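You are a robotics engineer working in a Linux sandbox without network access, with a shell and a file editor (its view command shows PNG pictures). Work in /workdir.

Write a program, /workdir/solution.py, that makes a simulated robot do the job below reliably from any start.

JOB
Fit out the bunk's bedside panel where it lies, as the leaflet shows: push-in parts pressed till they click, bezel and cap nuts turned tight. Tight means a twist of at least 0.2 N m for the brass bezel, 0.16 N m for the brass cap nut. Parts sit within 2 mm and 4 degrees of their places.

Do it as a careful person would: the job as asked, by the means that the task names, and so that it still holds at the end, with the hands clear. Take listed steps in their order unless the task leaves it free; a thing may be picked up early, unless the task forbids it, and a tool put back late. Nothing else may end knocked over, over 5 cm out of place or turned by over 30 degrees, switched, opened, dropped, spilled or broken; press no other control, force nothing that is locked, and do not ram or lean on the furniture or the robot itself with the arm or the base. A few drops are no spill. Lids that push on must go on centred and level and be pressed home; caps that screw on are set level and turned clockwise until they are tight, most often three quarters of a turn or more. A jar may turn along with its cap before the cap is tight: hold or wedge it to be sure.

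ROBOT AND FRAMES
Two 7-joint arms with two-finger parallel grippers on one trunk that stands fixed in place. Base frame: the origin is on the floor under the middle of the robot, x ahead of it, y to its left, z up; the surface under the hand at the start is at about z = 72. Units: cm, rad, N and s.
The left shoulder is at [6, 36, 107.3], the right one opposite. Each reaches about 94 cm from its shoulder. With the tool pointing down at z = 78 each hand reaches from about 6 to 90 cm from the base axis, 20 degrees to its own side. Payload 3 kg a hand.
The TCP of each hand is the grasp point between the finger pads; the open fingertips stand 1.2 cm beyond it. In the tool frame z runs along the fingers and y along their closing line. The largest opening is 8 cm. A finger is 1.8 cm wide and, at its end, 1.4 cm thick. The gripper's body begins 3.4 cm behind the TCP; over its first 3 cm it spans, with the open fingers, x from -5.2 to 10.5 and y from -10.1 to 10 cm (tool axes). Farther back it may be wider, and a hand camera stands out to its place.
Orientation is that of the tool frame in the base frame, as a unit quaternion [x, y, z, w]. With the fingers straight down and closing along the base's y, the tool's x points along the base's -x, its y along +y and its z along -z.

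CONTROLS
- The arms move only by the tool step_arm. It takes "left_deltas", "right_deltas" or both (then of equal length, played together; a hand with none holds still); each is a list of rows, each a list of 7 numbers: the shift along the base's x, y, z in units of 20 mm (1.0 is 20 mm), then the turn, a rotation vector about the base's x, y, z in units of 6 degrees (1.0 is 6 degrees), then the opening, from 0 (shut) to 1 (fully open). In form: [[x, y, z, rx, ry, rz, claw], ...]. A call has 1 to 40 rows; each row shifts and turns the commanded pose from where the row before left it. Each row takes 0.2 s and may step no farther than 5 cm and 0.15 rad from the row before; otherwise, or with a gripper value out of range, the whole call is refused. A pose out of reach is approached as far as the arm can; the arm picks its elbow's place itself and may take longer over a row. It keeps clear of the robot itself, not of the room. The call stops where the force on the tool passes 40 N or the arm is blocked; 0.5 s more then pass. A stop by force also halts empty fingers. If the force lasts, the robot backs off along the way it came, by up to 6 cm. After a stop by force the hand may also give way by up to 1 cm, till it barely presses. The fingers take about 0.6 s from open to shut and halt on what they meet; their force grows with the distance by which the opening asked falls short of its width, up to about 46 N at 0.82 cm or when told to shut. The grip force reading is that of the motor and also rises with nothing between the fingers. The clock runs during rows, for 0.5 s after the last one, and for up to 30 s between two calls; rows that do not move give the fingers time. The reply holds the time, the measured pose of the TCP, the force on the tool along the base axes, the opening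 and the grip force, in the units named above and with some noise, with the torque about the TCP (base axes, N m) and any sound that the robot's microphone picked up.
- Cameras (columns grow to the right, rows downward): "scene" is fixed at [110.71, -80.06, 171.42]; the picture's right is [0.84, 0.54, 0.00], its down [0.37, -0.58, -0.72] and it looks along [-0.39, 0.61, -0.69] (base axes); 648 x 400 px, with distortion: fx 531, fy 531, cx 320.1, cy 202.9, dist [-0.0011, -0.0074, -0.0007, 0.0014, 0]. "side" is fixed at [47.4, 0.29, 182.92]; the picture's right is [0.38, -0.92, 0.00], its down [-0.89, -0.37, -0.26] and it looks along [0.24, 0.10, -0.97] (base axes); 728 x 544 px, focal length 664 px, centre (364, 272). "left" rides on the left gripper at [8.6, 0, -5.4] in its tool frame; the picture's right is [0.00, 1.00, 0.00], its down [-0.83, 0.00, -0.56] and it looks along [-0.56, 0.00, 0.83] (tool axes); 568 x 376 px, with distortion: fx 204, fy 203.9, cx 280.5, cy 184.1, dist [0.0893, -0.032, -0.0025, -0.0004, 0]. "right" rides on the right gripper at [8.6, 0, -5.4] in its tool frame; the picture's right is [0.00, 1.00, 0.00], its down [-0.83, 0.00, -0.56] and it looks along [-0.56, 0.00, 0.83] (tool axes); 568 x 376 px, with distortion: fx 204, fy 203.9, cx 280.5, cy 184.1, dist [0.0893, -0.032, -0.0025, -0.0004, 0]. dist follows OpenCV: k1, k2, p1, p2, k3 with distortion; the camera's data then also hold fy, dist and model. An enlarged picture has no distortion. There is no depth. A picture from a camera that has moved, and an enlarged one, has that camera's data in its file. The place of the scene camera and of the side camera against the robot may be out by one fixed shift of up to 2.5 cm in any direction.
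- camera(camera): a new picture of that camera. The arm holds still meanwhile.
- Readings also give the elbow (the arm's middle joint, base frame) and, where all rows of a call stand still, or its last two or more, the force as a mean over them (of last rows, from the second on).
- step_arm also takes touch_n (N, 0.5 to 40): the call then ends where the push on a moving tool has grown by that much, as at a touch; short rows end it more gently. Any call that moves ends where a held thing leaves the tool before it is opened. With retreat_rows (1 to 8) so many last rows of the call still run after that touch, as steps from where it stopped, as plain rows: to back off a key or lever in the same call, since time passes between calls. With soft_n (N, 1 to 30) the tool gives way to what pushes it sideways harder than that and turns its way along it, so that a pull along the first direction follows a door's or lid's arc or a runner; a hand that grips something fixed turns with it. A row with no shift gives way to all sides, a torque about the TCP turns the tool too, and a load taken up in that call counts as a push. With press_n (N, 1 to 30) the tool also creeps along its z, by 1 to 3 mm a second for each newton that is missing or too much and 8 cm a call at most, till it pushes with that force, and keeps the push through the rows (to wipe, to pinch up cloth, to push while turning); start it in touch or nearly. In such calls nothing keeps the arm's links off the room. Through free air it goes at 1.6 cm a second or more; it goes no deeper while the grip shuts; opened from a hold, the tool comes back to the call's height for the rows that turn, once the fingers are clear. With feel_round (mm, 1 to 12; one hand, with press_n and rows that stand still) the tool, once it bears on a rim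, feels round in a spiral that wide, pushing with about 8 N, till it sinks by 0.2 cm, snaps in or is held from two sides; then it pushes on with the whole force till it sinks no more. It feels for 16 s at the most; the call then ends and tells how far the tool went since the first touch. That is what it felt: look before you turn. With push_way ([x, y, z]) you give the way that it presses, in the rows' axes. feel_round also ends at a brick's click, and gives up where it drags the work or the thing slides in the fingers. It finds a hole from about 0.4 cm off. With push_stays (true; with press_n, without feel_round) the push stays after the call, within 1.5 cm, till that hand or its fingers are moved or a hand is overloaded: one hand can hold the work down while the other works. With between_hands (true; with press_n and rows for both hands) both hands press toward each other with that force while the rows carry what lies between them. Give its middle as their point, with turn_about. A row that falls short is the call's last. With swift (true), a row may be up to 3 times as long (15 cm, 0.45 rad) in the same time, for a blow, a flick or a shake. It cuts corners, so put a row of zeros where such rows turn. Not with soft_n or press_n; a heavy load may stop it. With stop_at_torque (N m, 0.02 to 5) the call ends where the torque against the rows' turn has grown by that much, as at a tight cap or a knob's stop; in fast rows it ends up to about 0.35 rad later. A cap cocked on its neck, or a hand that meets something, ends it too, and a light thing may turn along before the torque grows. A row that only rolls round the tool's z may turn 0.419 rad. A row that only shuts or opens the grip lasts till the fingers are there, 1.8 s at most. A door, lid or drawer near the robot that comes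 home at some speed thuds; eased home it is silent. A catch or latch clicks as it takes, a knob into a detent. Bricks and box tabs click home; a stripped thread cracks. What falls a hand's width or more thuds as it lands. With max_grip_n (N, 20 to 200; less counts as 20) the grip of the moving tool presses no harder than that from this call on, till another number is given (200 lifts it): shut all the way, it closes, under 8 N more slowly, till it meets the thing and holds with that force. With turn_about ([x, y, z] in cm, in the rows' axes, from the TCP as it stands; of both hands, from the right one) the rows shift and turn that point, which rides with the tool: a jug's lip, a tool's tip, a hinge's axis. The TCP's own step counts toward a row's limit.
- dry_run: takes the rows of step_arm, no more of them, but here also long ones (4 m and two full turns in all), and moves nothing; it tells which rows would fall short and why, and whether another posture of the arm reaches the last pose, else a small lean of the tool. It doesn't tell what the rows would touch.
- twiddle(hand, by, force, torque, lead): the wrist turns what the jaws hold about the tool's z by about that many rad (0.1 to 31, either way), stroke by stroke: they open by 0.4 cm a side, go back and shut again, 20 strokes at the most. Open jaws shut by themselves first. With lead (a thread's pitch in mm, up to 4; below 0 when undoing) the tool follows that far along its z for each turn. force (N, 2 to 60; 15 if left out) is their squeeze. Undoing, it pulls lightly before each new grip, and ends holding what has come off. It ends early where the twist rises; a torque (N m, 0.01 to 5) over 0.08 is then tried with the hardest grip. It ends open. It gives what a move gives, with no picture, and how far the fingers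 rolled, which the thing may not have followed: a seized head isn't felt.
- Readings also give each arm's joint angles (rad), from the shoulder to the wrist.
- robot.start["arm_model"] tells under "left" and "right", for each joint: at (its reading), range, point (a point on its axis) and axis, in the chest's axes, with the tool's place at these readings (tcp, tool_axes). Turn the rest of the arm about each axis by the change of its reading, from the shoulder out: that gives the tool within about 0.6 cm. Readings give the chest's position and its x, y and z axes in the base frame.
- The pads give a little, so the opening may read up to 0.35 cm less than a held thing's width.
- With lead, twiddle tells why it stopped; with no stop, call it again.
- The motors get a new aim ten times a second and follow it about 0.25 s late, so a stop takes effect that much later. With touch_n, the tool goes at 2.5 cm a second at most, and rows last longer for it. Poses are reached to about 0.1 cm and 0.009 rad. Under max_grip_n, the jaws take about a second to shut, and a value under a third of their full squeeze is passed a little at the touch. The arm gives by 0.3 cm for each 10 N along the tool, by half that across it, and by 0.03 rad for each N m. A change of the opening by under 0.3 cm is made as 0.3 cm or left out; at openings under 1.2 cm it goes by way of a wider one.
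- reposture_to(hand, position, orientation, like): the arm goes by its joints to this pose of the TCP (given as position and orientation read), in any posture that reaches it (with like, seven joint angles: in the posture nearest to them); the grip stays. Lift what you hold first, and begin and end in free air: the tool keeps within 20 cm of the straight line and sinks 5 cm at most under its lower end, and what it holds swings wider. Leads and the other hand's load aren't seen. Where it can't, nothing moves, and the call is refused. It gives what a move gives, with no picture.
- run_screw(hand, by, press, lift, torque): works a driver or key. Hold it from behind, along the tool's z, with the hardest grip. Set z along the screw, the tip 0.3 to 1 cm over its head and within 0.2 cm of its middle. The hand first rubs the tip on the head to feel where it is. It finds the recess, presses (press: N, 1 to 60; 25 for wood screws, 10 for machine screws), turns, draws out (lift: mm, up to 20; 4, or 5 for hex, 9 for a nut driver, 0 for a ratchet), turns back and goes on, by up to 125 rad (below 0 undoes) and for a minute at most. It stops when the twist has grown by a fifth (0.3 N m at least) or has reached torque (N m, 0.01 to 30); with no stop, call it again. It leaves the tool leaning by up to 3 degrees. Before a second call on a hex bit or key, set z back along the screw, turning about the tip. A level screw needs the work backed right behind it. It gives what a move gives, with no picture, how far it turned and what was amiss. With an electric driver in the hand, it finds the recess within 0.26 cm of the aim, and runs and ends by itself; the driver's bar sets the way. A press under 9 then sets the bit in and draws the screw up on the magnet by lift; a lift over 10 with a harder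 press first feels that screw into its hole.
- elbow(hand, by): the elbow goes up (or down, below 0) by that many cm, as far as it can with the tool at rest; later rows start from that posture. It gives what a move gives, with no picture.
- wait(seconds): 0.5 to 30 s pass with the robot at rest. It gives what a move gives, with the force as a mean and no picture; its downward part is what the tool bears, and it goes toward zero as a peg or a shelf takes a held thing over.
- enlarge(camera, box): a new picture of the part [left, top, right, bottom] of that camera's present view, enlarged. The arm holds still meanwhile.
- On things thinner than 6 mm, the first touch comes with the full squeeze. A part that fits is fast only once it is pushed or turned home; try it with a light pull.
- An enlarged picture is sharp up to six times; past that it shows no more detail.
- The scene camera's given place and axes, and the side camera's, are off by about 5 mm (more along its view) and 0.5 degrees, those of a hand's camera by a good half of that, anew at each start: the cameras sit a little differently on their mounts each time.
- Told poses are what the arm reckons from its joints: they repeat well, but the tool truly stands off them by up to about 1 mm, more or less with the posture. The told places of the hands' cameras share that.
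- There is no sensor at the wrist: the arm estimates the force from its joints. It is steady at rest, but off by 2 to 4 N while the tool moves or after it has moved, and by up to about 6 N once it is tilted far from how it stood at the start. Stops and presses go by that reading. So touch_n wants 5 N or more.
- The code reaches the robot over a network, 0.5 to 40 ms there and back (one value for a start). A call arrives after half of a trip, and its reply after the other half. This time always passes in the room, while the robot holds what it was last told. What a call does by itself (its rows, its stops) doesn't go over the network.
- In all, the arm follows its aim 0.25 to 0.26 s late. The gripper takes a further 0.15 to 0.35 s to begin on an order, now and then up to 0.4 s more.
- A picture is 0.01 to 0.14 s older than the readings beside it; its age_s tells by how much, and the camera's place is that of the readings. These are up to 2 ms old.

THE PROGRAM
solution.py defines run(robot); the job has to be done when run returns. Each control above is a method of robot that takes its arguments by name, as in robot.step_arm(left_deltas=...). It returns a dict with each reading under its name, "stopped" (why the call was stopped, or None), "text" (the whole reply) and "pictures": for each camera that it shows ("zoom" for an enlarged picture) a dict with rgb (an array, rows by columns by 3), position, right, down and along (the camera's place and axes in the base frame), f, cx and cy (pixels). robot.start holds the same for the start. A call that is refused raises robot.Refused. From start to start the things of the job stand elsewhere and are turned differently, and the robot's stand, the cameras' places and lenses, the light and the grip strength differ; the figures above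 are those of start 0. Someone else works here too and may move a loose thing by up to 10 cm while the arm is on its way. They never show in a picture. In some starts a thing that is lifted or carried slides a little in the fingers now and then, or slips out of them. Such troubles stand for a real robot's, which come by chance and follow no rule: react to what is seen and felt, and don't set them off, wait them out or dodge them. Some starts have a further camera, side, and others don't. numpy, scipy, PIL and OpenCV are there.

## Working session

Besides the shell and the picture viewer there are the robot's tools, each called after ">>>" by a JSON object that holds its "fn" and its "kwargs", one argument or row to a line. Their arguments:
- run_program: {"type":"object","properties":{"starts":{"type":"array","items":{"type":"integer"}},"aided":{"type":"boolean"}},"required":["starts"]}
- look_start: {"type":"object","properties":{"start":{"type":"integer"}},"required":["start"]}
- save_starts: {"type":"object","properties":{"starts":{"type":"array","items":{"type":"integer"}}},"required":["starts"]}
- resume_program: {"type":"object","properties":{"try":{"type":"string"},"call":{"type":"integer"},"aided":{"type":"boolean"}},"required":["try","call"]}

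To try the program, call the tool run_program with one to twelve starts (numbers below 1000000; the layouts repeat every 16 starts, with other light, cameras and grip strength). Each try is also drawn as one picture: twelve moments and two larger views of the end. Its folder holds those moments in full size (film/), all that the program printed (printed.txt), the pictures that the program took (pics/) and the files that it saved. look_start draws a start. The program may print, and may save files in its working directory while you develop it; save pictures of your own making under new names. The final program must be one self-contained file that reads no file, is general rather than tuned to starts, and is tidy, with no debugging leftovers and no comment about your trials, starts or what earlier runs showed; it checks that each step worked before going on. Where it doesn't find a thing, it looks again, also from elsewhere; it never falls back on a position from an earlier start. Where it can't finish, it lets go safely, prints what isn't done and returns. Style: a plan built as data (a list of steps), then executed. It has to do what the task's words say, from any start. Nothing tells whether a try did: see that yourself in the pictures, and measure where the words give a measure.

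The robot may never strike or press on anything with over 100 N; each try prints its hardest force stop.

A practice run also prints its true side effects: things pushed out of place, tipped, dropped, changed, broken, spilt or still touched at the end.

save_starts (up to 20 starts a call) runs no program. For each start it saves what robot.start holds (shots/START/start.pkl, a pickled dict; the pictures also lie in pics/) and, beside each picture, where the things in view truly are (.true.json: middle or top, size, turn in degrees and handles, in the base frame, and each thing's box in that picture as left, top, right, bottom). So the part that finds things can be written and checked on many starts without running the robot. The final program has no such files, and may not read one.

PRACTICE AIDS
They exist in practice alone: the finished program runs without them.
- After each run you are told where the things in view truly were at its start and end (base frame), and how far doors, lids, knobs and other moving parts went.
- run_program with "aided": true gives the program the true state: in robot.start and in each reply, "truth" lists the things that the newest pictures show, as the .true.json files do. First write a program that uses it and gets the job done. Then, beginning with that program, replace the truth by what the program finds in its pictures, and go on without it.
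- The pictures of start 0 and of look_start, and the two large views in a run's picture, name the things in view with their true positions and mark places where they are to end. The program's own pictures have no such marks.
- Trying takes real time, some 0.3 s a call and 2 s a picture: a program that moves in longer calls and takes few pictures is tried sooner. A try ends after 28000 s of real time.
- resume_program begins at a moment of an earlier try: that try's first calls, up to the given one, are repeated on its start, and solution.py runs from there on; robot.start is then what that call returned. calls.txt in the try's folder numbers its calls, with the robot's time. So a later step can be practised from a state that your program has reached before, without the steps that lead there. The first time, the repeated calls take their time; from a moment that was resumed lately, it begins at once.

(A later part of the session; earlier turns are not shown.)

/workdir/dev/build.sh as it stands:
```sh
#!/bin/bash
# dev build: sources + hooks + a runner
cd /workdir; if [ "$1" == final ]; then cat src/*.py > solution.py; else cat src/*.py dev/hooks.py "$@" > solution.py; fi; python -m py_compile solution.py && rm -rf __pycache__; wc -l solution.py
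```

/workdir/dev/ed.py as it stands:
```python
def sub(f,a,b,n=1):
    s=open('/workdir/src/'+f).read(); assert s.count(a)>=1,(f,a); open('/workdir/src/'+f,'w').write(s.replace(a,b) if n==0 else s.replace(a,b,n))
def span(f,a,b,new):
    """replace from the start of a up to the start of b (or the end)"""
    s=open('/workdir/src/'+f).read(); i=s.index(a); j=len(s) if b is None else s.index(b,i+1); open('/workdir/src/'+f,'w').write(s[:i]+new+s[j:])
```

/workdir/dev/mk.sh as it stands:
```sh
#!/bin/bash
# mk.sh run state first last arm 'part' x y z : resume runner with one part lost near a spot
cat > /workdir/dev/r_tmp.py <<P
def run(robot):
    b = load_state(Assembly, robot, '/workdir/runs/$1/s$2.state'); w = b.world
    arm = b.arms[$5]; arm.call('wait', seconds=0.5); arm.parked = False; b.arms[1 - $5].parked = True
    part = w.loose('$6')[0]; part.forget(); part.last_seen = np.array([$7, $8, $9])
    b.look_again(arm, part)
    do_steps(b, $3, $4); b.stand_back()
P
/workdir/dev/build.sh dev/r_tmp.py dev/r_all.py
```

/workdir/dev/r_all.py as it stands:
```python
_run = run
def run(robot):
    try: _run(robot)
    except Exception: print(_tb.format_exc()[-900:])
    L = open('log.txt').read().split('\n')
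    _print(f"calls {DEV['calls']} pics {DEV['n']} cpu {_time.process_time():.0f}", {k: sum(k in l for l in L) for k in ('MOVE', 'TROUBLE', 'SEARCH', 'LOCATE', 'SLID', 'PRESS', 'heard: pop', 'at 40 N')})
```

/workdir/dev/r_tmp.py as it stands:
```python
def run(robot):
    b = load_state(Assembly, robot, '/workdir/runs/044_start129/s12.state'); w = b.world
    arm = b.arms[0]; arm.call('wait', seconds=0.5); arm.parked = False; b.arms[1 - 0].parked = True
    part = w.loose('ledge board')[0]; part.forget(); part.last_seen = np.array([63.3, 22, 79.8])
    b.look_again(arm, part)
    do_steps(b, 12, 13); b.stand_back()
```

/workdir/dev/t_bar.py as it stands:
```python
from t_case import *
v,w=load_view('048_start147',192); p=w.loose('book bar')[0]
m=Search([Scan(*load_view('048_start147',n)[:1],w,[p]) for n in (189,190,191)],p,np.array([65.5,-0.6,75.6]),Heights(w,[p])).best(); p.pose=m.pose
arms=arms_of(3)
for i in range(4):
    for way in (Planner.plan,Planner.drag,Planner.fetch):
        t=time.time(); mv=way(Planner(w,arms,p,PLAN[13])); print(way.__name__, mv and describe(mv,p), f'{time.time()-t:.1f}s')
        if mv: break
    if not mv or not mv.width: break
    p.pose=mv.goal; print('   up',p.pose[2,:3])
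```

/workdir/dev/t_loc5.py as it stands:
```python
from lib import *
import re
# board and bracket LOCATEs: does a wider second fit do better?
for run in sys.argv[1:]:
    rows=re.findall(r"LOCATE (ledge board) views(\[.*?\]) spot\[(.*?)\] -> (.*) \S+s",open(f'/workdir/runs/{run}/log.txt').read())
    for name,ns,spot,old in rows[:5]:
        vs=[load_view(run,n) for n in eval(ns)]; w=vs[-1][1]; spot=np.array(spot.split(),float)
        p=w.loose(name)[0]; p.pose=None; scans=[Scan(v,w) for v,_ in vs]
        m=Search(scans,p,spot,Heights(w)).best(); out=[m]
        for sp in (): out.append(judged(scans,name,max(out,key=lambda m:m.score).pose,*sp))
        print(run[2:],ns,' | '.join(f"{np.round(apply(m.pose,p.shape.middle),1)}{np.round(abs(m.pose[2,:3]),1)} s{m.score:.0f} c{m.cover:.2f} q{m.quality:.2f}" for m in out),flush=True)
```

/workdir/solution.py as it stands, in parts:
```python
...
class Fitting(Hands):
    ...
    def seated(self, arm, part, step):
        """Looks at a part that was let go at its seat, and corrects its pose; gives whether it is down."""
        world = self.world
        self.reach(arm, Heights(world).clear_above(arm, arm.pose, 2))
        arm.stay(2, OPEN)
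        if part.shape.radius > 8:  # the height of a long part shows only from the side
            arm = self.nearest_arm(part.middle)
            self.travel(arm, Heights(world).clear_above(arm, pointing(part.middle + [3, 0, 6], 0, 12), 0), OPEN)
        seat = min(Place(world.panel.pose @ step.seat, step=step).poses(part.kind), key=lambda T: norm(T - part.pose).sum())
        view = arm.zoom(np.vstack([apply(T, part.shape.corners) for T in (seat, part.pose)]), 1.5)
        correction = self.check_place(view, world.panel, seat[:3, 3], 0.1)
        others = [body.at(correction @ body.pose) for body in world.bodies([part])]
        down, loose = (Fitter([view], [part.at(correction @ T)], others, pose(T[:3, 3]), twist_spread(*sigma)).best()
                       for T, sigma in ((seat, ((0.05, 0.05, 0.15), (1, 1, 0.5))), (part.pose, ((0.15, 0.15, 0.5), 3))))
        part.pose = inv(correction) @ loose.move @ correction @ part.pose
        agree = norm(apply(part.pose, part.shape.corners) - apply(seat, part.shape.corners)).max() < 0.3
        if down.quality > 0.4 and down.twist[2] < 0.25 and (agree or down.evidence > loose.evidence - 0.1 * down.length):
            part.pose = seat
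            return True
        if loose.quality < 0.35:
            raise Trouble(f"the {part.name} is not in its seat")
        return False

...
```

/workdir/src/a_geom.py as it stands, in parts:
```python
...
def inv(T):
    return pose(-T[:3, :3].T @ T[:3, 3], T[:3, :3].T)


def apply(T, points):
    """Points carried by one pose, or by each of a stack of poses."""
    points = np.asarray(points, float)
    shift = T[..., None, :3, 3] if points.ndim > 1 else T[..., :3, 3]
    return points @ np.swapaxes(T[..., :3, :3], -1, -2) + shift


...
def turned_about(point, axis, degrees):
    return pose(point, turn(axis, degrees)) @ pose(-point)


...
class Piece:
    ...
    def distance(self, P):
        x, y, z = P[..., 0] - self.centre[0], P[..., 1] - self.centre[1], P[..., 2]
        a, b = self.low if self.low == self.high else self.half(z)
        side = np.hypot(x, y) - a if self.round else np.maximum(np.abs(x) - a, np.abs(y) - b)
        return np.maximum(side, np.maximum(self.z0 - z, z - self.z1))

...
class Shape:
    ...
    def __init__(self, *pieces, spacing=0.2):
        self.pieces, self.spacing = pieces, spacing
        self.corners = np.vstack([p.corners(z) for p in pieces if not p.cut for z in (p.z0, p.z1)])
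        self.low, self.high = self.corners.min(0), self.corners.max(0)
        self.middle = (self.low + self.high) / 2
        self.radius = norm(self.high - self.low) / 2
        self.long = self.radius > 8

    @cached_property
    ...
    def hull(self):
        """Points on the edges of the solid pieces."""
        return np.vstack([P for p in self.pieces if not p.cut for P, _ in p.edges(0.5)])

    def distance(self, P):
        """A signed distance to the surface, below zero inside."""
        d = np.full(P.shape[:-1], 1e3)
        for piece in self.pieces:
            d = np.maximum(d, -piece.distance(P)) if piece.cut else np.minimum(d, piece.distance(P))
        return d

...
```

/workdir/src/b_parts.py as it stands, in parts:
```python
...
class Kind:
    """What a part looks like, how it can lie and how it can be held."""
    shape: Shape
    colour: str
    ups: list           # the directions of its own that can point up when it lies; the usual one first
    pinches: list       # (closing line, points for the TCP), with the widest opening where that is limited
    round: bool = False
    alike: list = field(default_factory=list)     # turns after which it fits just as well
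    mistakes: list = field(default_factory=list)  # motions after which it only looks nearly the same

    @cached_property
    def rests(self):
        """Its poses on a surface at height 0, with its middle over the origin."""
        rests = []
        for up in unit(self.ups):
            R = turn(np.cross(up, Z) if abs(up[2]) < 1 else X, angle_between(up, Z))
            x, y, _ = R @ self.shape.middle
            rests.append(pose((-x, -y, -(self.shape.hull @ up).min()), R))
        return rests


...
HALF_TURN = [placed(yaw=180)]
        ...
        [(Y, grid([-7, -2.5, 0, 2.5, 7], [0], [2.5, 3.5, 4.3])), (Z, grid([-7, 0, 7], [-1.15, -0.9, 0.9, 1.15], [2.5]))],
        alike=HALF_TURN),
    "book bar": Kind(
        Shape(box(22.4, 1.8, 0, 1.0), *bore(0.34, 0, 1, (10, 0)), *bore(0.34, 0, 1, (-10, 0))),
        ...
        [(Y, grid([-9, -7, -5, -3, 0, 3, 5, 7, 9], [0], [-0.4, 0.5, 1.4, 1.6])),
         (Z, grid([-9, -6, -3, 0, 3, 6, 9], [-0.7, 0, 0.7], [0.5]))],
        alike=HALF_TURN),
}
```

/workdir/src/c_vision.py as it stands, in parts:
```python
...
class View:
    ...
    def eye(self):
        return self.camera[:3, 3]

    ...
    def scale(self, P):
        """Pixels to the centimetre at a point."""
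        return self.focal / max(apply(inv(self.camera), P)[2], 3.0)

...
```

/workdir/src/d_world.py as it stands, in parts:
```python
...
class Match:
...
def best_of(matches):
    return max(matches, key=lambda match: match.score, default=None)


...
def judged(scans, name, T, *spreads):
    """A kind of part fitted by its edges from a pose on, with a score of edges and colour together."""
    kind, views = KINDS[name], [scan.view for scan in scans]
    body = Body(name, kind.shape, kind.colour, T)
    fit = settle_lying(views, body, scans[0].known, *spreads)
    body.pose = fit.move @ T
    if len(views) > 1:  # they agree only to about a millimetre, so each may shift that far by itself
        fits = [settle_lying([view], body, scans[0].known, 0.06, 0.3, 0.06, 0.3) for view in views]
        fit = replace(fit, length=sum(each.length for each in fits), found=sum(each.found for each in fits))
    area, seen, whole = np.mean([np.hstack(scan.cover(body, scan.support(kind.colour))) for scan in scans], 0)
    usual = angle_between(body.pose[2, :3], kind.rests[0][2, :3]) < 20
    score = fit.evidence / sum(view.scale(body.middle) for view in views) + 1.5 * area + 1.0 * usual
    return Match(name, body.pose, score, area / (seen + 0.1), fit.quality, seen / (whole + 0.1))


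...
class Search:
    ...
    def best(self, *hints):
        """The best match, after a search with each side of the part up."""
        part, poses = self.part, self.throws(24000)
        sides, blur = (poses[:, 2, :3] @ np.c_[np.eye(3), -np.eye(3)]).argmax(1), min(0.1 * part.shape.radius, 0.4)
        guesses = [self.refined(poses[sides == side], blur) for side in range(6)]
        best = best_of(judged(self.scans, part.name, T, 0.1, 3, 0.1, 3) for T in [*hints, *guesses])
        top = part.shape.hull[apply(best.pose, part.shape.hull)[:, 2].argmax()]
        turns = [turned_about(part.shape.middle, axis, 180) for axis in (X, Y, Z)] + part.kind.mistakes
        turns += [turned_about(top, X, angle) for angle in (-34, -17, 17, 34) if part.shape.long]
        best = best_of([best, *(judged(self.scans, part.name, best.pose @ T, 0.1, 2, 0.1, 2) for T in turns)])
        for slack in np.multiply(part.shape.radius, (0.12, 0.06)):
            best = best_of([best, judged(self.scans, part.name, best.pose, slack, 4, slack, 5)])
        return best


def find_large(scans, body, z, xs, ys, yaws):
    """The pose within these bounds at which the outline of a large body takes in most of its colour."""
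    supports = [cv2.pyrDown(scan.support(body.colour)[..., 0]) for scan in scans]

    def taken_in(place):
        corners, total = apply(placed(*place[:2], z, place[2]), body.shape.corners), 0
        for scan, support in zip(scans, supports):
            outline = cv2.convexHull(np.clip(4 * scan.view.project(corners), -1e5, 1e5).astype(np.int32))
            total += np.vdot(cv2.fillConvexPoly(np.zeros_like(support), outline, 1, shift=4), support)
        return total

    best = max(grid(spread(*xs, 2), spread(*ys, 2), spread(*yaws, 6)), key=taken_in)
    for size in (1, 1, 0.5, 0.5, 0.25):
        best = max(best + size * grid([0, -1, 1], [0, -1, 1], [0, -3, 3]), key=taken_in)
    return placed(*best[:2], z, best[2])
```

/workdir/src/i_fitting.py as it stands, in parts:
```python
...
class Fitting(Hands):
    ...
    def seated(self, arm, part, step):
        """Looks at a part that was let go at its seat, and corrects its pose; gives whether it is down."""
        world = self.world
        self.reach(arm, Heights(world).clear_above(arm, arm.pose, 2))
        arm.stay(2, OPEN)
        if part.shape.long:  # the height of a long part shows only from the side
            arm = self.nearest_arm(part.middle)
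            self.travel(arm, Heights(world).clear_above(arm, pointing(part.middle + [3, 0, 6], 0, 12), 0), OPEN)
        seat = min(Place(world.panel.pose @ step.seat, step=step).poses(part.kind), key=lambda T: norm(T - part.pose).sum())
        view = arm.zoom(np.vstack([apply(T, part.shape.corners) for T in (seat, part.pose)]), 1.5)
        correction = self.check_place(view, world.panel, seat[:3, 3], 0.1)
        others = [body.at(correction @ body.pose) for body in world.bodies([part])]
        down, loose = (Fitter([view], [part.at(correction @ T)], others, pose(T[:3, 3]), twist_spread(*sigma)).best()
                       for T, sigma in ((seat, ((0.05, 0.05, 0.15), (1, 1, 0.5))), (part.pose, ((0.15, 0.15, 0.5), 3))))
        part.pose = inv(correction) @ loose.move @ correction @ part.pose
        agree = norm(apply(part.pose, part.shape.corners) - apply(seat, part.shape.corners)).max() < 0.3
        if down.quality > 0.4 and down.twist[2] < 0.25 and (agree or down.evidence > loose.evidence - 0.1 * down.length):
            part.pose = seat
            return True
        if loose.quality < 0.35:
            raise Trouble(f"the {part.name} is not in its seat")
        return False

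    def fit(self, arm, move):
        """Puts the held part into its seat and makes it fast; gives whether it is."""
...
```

```bash
cd /workdir/dev; PYTHONPATH=. python - <<'E'
from ed import *
sub('b_parts.py', """    round: bool = False
    alike""", """    round: bool = False
    reversible: bool = False                      # whether it is the same any way up
    alike""")
sub('b_parts.py', "        alike=HALF_TURN),\n    \"book bar\"", "        reversible=True, alike=HALF_TURN),\n    \"book bar\"")
sub('b_parts.py', "[0.5]))],\n        alike=HALF_TURN),", "[0.5]))],\n        reversible=True, alike=HALF_TURN),")
span('d_world.py', "        top = part.shape.hull[apply(best.pose", "\n\ndef find_large", """        top = part.shape.hull[apply(best.pose, part.shape.hull)[:, 2].argmax()]
        flips = [turned_about(part.shape.middle, axis, 180) for axis in (X, Y, Z)]
        rolls = [turned_about(top, X, angle) for angle in (-34, -17, 17, 34) if part.shape.long]
        turns = rolls + part.kind.mistakes + ([] if part.kind.reversible else flips)
        best = best_of([best, *(judged(self.scans, part.name, best.pose @ T, 0.1, 2, 0.1, 2) for T in turns)])
        for slack in np.multiply(part.shape.radius, (0.12, 0.06)):
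            best = best_of([best, judged(self.scans, part.name, best.pose, slack, 4, slack, 5)])
        if part.kind.reversible:
            best.pose = max(best.pose @ [np.eye(4), *flips], key=lambda T: T[2, :3] @ (1, 2, 4))
        return best
""")
sub('d_world.py', """    score = fit.evidence / sum(view.scale(body.middle) for view in views) + 1.5 * area + 1.0 * usual
    return Match(name, body.pose, score, area / (seen + 0.1), fit.quality, seen / (whole + 0.1))
""", """    hull = apply(body.pose, body.shape.hull)
    sunk = max(-min(other.shape.distance(apply(inv(other.pose), hull)).min() for other in scans[0].known) - 0.3, 0)
    score = fit.evidence / sum(view.scale(body.middle) for view in views) + 1.5 * area + 1.0 * usual
    return Match(name, body.pose, score - 2 * sunk * body.shape.radius, area / (seen + 0.1), fit.quality,
                 seen / (whole + 0.1))
""")
E
(python t_loc5.py 048_start148 048_start140 > /tmp/o1 &  python t_loc5.py 048_start146 044_start129 > /tmp/o2; wait); cat /tmp/o1 /tmp/o2 | sed 's/  */ /g'; python t_bar.py; cat t_loc4.py
```

```text
8_start148 [182, 183, 184] [76.6 29.6 77.5][0.1 0. 1. ] s40 c0.12 q0.84
8_start148 [191, 192, 193] [64.9 12.3 80.6][0.3 0. 1. ] s48 c0.38 q0.72
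8_start148 [200, 201, 202] [70.7 21.9 75.3][0. 1. 0.2] s6 c0.03 q0.71
8_start148 [214, 215, 216] [67. 13.6 78.4][0. 0.4 0.9] s31 c0.46 q0.41
8_start148 [220, 221, 222] [65.7 12.7 79.7][0.3 0.5 0.8] s42 c0.42 q0.53
8_start140 [154, 155, 156] [65.1 2.9 80.5][0.3 0. 1. ] s39 c0.30 q0.71
8_start140 [160, 161, 162] [67. 2. 80.4][0.3 0.7 0.6] s32 c0.19 q0.54
8_start146 [153, 154, 155] [64.9 12.6 80.2][0.3 0. 1. ] s48 c0.38 q0.74
8_start146 [158, 159, 160] [64.9 12.6 80.2][0.3 0. 1. ] s54 c0.42 q0.77
8_start146 [165, 166, 167] [69.9 12.8 75.5][0. 1. 0.1] s59 c0.21 q0.85
4_start129 [150, 151, 152] [64.9 20.2 78.3][0.3 1. 0. ] s41 c0.06 q0.80
4_start129 [156, 157, 158] [68. 20.2 78. ][0. 0.2 1. ] s20 c0.39 q0.36
4_start129 [159, 160, 161] [65.3 22.9 77.2][0.3 0.9 0.1] s18 c0.06 q0.75
4_start129 [167, 168, 169] [64.9 20.1 78.3][0.3 1. 0. ] s33 c0.02 q0.87
4_start129 [172, 173, 174] [68.3 19.8 78.3][0. 0.4 0.9] s17 c0.30 q0.37
plan None 3.4s
drag None 0.0s
fetch r g[9.  0.7 0.5] w1.00 | [ 64.8 -13.7  82.2] yaw86 tilt-1 slack18.16 -> put [ 66.1 -55.5  73.6] yaw90 tilt15 slack13.97 cost 7.6 0.2s
   up [ 0.  1. -0.]
plan None 1.9s
drag r g[0.  2.1 0.5] w0.00 | [ 66.1 -46.5  75. ] yaw90 tilt0 slack18.49 -> DRAG [ 68.1 -46.5  75. ] yaw90 tilt0 slack16.56 cost 10.1 ROUGH 0.7s
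from lib import *
import re, multiprocessing as mp
cases=[]
for f in sorted(glob.glob('/workdir/runs/0[23]*/log.txt')):
    run=f.split('/')[-2]; true=None
    for l in open(f):
        if l.startswith('MOVE'): true=None
        if 'TRUE ' in l: true=re.findall(r"([a-z ]+) \[([-\d., ]+)\] yaw\S+ tilt(\d+)",l)
        m=re.match(r"LOCATE (.*) views(\[.*?\]) spot\[(.*?)\] ->",l)
        if m and true:
            spot=np.array(m[3].split(),float); ts=[(np.array(eval(c)),int(t)) for n,c,t in true if m[1] in n]
            ts=[t for t in ts if norm(t[0]-spot)<7]
            if ts: cases.append((run,m[1],eval(m[2]),spot,*min(ts,key=lambda t:norm(t[0]-spot))))
def one(c):
    run,name,ns,spot,centre,tilt=c
    vs=[load_view(run,n) for n in ns]; w=vs[-1][1]
    p=min(w.loose(name),key=lambda p:-1 if p.pose is None else norm(p.middle-spot)); p.pose=None
    t=time.process_time(); m=Search([Scan(v,w) for v,_ in vs],p,spot,Heights(w)).best()
    e=norm(apply(m.pose,p.shape.middle)-centre); a=angle_between(m.pose[:3,2],Z)
    return run,name,ns[0],e,a,tilt,m.quality,m.cover,time.process_time()-t
if __name__=='__main__':
    if len(sys.argv)>2: cases=[c for c in cases if sys.argv[2] in c[1]]
    with mp.Pool(2) as P: R=P.map(one,cases,1)
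    pickle.dump(R,open(f'/tmp/loc_{sys.argv[1]}.pkl','wb'))
    bad=[r for r in R if r[3]>0.35 or abs(r[4]-r[5])>8 or r[6]<0.45 or r[7]<0.1]
    print(len(R),'cases',len(bad),'bad; mean q',np.mean([r[6] for r in R]).round(2),'t',np.mean([r[8] for r in R]).round(1))
    for r in bad: print(r[0],r[1][-10:],r[2],'err%.2f tilt %.0f/%d q%.2f c%.2f'%r[3:8])
```

```bash
cd /workdir/dev; PYTHONPATH=. python - <<'E'
from ed import *
span('d_world.py', "        top = part.shape.hull[apply(best.pose", "        if part.kind.reversible:", """        flips = [turned_about(part.shape.middle, axis, 180) for axis in (X, Y, Z)]
        for slack in np.multiply(part.shape.radius, (0.12, 0.06)):
            top = part.shape.hull[apply(best.pose, part.shape.hull)[:, 2].argmax()]
            rolls = [turned_about(top, X, angle) for angle in (-45, -30, -15, 15, 30, 45)]
            turns = rolls if part.kind.reversible else flips + part.kind.mistakes
            best = best_of([best, *(judged(self.scans, part.name, best.pose @ T, 0.1, 2, 0.1, 2) for T in turns)])
            best = best_of([best, judged(self.scans, part.name, best.pose, slack, 4, slack, 5)])
""")
sub('a_geom.py', "        self.long = self.radius > 8\n", "")
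sub('i_fitting.py', "if part.shape.long:  #", "if part.shape.radius > 8:  #")
E
(python t_loc5.py 048_start148 048_start140 > /tmp/o1 &  python t_loc5.py 048_start146 044_start129 > /tmp/o2; wait); cat /tmp/o1 /tmp/o2 | sed 's/  */ /g'; sed -i "s#runs/0\[23\]\*#runs/0[234]*#" t_loc4.py; timeout 560 python t_loc4.py new > /tmp/o3 2>&1 &
```

```text
8_start148 [182, 183, 184] [76.6 29.6 77.5][0.1 0. 1. ] s40 c0.12 q0.84
8_start148 [191, 192, 193] [64.9 12.3 80.6][0.3 0. 1. ] s48 c0.38 q0.72
8_start148 [200, 201, 202] [70.7 21.9 75.7][0. 1. 0.] s12 c0.02 q0.56
8_start148 [214, 215, 216] [67. 13.6 78.3][0. 0.4 0.9] s31 c0.46 q0.41
8_start148 [220, 221, 222] [65.7 12.7 79.7][0.3 0.5 0.8] s42 c0.41 q0.53
8_start140 [154, 155, 156] [65.1 2.9 80.5][0.3 0. 1. ] s39 c0.30 q0.71
8_start140 [160, 161, 162] [65. 2.6 80.2][0.3 0. 1. ] s40 c0.21 q0.76
8_start146 [153, 154, 155] [65.7 12.6 80.3][0.3 0.3 0.9] s48 c0.48 q0.67
8_start146 [158, 159, 160] [64.9 12.6 80.2][0.3 0. 1. ] s54 c0.42 q0.77
8_start146 [165, 166, 167] [69.9 12.8 75.5][0. 1. 0.1] s59 c0.21 q0.85
4_start129 [150, 151, 152] [64.9 20.2 78.3][0.3 1. 0. ] s41 c0.06 q0.80
4_start129 [156, 157, 158] [68. 20.2 78. ][0. 0.2 1. ] s20 c0.39 q0.36
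4_start129 [159, 160, 161] [65.2 22.8 77.6][0.3 1. 0. ] s22 c0.05 q0.73
4_start129 [167, 168, 169] [64.9 20.1 78.3][0.3 1. 0. ] s33 c0.02 q0.87
4_start129 [172, 173, 174] [68.3 19.8 78.3][0. 0.4 0.9] s17 c0.30 q0.37
```

```bash
cd /workdir; pkill -f t_loc4.py; (cd dev; nohup python t_loc4.py new > /tmp/o3 2>&1 &); sed -n 1130,1136p runs/048_start147/log.txt | cut -c1-110; dev/mk.sh 048_start147 13 13 14 1 'book bar' 64.9 -5.8 79
```

```text
DROPPED book bar at [63.84 -6.57 85.44]
   TRUE book bar [64.9, -5.8, 79.1] yaw85.0 tilt89 z[75.1, 83.0] 
TROUBLE in enter : the book bar slipped out of the fingers
RECOVER
   #698 1359s r step10  -> [63.68 -9.59 86.51] y87.0 t-0.0 r0.2 w0.00 F[0.5 1.2 0. ] M[-0.31  0.22  0.01] 
   #699 1360s r step3  -> [63.68 -9.59 86.51] y87.0 t-0.0 r0.2 w2.80 F[0.6 1.3 0.3] M[-0.32  0.23  0.01] 
   #700 1362s r step4  -> [63.66 -9.66 94.56] y87.0 t-0.0 r0.2 w2.80 F[-0.1 -0.7 -0.2] M[-0.03  0.06  0.09] 
2513 solution.py
```

```bash
cd /workdir; cat /tmp/o3 | tail -30; ls runs | tail -5; cat dev/build.sh; cat dev/mk.sh
```

```text
048_start145
048_start146
048_start147
048_start148
048_start149
#!/bin/bash
# dev build: sources + hooks + a runner
cd /workdir; if [ "$1" == final ]; then cat src/*.py > solution.py; else cat src/*.py dev/hooks.py "$@" > solution.py; fi; python -m py_compile solution.py && rm -rf __pycache__; wc -l solution.py
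#!/bin/bash
# mk.sh run state first last arm 'part' x y z : resume runner with one part lost near a spot
cat > /workdir/dev/r_tmp.py <<P
def run(robot):
    b = load_state(Assembly, robot, '/workdir/runs/$1/s$2.state'); w = b.world
    arm = b.arms[$5]; arm.call('wait', seconds=0.5); arm.parked = False; b.arms[1 - $5].parked = True
    part = w.loose('$6')[0]; part.forget(); part.last_seen = np.array([$7, $8, $9])
    b.look_again(arm, part)
    do_steps(b, $3, $4); b.stand_back()
P
/workdir/dev/build.sh dev/r_tmp.py dev/r_all.py
```

>>> {"fn": "resume_program", "kwargs": {
  "try": "048_start147",
  "call": 699
}}

```text
start 147: the program ran to its end; ended at 1475 s after 34 calls; force stops 0; side effects: none; picture: runs/049_start147/film.png
truly, at the start (base frame, cm): opal lens middle [56.2, 27.2, 72.6], turned 78.0 degrees; ledge board middle [83.4, 23.5, 74.9], turned -90.0 degrees; book bar middle [54.8, -14.4, 72.5], turned 79.0 degrees; light can middle [57.8, 15.5, 73.9], turned -173.0 degrees; lamp module middle [66.1, 30.7, 73.4], turned -17.0 degrees; brass bezel middle [67.3, 22.8, 73.5], turned -81.0 degrees; mounting frame middle [65.9, -60.9, 73.7], turned -1.0 degrees; rocker insert middle [92.7, -45.9, 72.8], turned -9.0 degrees; charging insert middle [85.2, -48.8, 73.0], turned -100.0 degrees; dimmer insert middle [88.2, -35.2, 73.2], turned -159.0 degrees; switch cover middle [63.3, -36.9, 72.6], turned -87.0 degrees; dimmer knob middle [87.5, -43.2, 72.8], turned -88.0 degrees; left ledge bracket middle [75.9, 28.5, 76.7], turned -90.0 degrees; brass cap nut middle [59.3, -49.0, 72.9], turned -91.0 degrees; right ledge bracket middle [75.9, 18.5, 76.7], turned -90.0 degrees; brass cap nut middle [54.3, -33.8, 72.9], turned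 109.0 degrees
truly, at the end (base frame, cm): opal lens middle [76.9, 1.9, 77.4], turned 92.0 degrees; ledge board middle [63.2, -3.5, 77.6], turned -90.0 degrees; book bar middle [66.1, -5.7, 79.0], turned 84.0 degrees; light can middle [76.9, 1.9, 74.6], turned -17.0 degrees; lamp module middle [76.9, 1.9, 76.1], turned -22.0 degrees; brass bezel middle [76.9, 1.9, 76.9], turned -13.0 degrees; mounting frame middle [77.4, -17.6, 74.2], turned -90.0 degrees; rocker insert middle [77.4, -14.6, 75.4], turned -90.0 degrees; charging insert middle [77.4, -17.4, 75.4], turned -90.0 degrees; dimmer insert middle [77.4, -20.5, 75.9], turned -90.0 degrees; switch cover middle [77.4, -17.6, 75.7], turned -90.0 degrees; dimmer knob middle [77.4, -20.5, 77.6], turned -163.0 degrees; left ledge bracket middle [65.2, 6.4, 78.0], turned -90.0 degrees; brass cap nut middle [59.3, -49.0, 72.9], turned -91.0 degrees; right ledge bracket middle [65.2, -13.6, 78.0], turned -90.0 degrees; brass cap nut middle [54.3, -33.8, 72.9], turned 109.0 degrees
 File "solution.py", line 2510, in run
    try: _run(robot)
         ~~~~^^^^^^^
  File "solution.py", line 2507, in run
    do_steps(b, 13, 14); b.stand_back()
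    ~~~~~~~~^^^^^^^^^^^
  File "solution.py", line 2462, in do_steps
    for n in range(first, last): b.complete(PLAN[n:])
                                 ~~~~~~~~~~^^^^^^^^^^
  File "solution.py", line 2467, in g
    try: r = f(self, *a, **k)
             ~^^^^^^^^^^^^^^^
  File "solution.py", line 2356, in complete
    move = self.unfinished = self.make_room(steps) or self.next_move(steps)
                                                      ~~~~~~~~~~~~~~^^^^^^^
  File "solution.py", line 2467, in g
    try: r = f(self, *a, **k)
             ~^^^^^^^^^^^^^^^
  File "solution.py", line 2309, in next_move
    raise Trouble(f"there is no way to grip the {steps[0].part}")
<run_path>.Trouble: there is no way to grip the book bar

calls 715 pics 191 cpu 75 {'MOVE': 1, 'TROUBLE': 2, 'SEARCH': 1, 'LOCATE': 2, 'SLID': 0, 'PRESS': 0, 'heard: pop': 0, 'at 40 N': 0}
```

```bash
cd /workdir; cut -c1-220 runs/049_start147/log.txt | tail -60; ls runs/049_start147; ps aux | grep t_loc | head
```

```text
LOCATE book bar views[180, 181, 182] spot[65.42 -0.41 76.02] -> [64.95 -5.87 79.14] up[ 0.28  0.96 -0.03] x-95 z176 score50.8 cover0.41 q0.92 16.2s
=== STEP 13 book bar cpu21
MOVE book bar r g[0.65 2.25 0.42] w0.00 | [64.95 -5.87 81.48] y90.0 t-0.0 r0.0 -> DRAG [66.95 -5.87 81.48] y90.0 t-0.0 r0.0 cost 12.5 ROUGH
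   #693 1412s r step20  -> [64.91 -5.86 88.46] y90.4 t0.2 r0.3 w7.97 F[0.6 1.1 0. ] M[-0.16  0.03 -0.12] 
   #694 v183 r zoom1.6 
      fit ['book bar'] views[183] shift[ 0.   -0.1  -0.01] turn[ 0.03  0.09 -0.03] q0.81 len1193 
   #695 1414s r step2  -> [64.99 -5.95 88.48] y89.8 t-0.1 r-0.2 w6.78 F[0.8 1.8 0.5] M[-0.32  0.22  0.  ] 
   #696 1415s r step2 {'max_grip_n': 200} -> [65.01 -5.95 88.49] y89.8 t-0.1 r-0.2 w0.00 F[1.  1.5 0.5] M[-0.3   0.21 -0.01] 
   #697 1416s r step3  -> [64.89 -6.   84.94] y89.8 t0.2 r0.3 w0.00 F[0.9 1.5 0.2] M[-0.41  0.17  0.08] 
   #698 v184 r zoom1.5 
      fit ['book bar'] views[184] shift[-0.01 -0.01 -0.01] turn[ 0.09  0.06 -0.09] q0.80 len1051 
   #699 1417s r step2  -> [64.96 -5.95 84.65] y89.8 t0.2 r0.2 w0.00 F[0.6 1.2 0.4] M[-0.28  0.13  0.1 ] 
   #700 1421s r step13 {'touch_n': 7} -> [65.07 -5.88 81.48] y89.8 t-0.3 r-0.2 w0.00 F[-0.8  1.5  4.8] M[-0.35 -0.05  0.14] 
   #701 1422s r step5 {'press_n': 7, 'push_way': [0, 0, -1]} -> [65.07 -5.87 81.47] y89.8 t-0.3 r-0.2 w0.00 F[-0.8  1.3  7. ] M[-0.37 -0.06  0.14] 
   #702 1424s r step8 {'press_n': 7, 'push_way': [0, 0, -1]} -> [66.96 -5.7  81.41] y89.8 t-0.2 r0.1 w0.00 F[-2.6  2.5  5.7] M[-0.41  0.09 -0.02] 
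   #703 1426s r step4  -> [67.01 -5.87 89.07] y89.9 t-0.2 r-0.1 w0.00 F[-1.1  0.9  0.9] M[-0.22  0.04  0.05] 
   #704 1427s r step2  -> [67.01 -5.86 89.07] y89.9 t-0.2 r-0.1 w7.97 F[-1.   0.9  0.8] M[-0.24  0.05  0.04] 
FORGET book bar [66.95 -5.87 79.14]
   #705 v185 r zoom1.0 
   #706 v186 r zoom2.3 
      identify brown 23 at[65.57 -5.47 75.12]: book bar [66.18 -0.85 75.62] up[-0. -0.  1.] x-97 z-10 score31.2 cover0.58 q0.48 sight0.91 good=True 1.5s
   #707 1432s r step12  -> [66.17 -0.81 88.71] y30.2 t-15.0 r0.1 w7.97 F[-0.6  1.8 -0.3] M[-0.29 -0.02  0.12] 
   #708 v187 r zoom1.5 
   #709 1436s r step15  -> [66.23 -0.84 88.57] y110.4 t-9.9 r-0.0 w7.97 F[0.1 0.1 0.1] M[-0.12  0.06  0.05] 
   #710 v188 r zoom1.4 
   #711 1442s r step24  -> [66.17 -0.84 88.56] y-39.8 t-9.8 r-0.1 w7.97 F[-0.2  0.  -0.1] M[-0.08 -0.04  0.06] 
   #712 v189 r zoom1.4 
FORGET book bar [66.18 -0.85 75.62]
LOCATE book bar views[187, 188, 189] spot[66.18 -0.85 75.62] -> [66.18 -5.56 79.07] up[ 0.28  0.96 -0.04] x-96 z175 score54.3 cover0.45 q0.92 16.3s
FORGET book bar [66.18 -5.56 79.07]
TROUBLE in next_move : there is no way to grip the book bar
SEARCH book bar
   #713 1474s r step13  -> [66.21 -5.54 92.99] y26.8 t-15.2 r-0.0 w7.97 F[-0.3  1.7  0.2] M[-0.28 -0.02  0.2 ] 
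   #714 v190 r zoom1.0 
   #715 v191 r zoom4.1 
      identify brown 27 at[67.38 -4.44 75.12]: book bar [67.09 -1.78 76.03] up[0. 1. 0.] x-92 z178 score36.5 cover0.64 q0.68 sight0.85 good=True 1.5s
FORGET book bar [67.09 -1.78 76.03]
TROUBLE in next_move : there is no way to grip the book bar
 File "solution.py", line 2510, in run
    try: _run(robot)
         ~~~~^^^^^^^
  File "solution.py", line 2507, in run
    do_steps(b, 13, 14); b.stand_back()
    ~~~~~~~~^^^^^^^^^^^
  File "solution.py", line 2462, in do_steps
    for n in range(first, last): b.complete(PLAN[n:])
                                 ~~~~~~~~~~^^^^^^^^^^
  File "solution.py", line 2467, in g
    try: r = f(self, *a, **k)
             ~^^^^^^^^^^^^^^^
  File "solution.py", line 2356, in complete
    move = self.unfinished = self.make_room(steps) or self.next_move(steps)
                                                      ~~~~~~~~~~~~~~^^^^^^^
  File "solution.py", line 2467, in g
    try: r = f(self, *a, **k)
             ~^^^^^^^^^^^^^^^
  File "solution.py", line 2309, in next_move
    raise Trouble(f"there is no way to grip the {steps[0].part}")
<run_path>.Trouble: there is no way to grip the book bar

calls.txt
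film
film.png
log.txt
pics
printed.txt
solution.py
v178.pkl
v178.png
v179.pkl
v179.png
v180.pkl
v180.png
v181.pkl
v181.png
v182.pkl
v182.png
v183.pkl
v183.png
v184.pkl
v184.png
v185.pkl
v185.png
v186.pkl
v186.png
v187.pkl
v187.png
v188.pkl
v188.png
v189.pkl
v189.png
v190.pkl
v190.png
v191.pkl
v191.png
agent     5906  0.0  0.0   4320  2648 ?        S    13:26   0:00 grep t_loc
```

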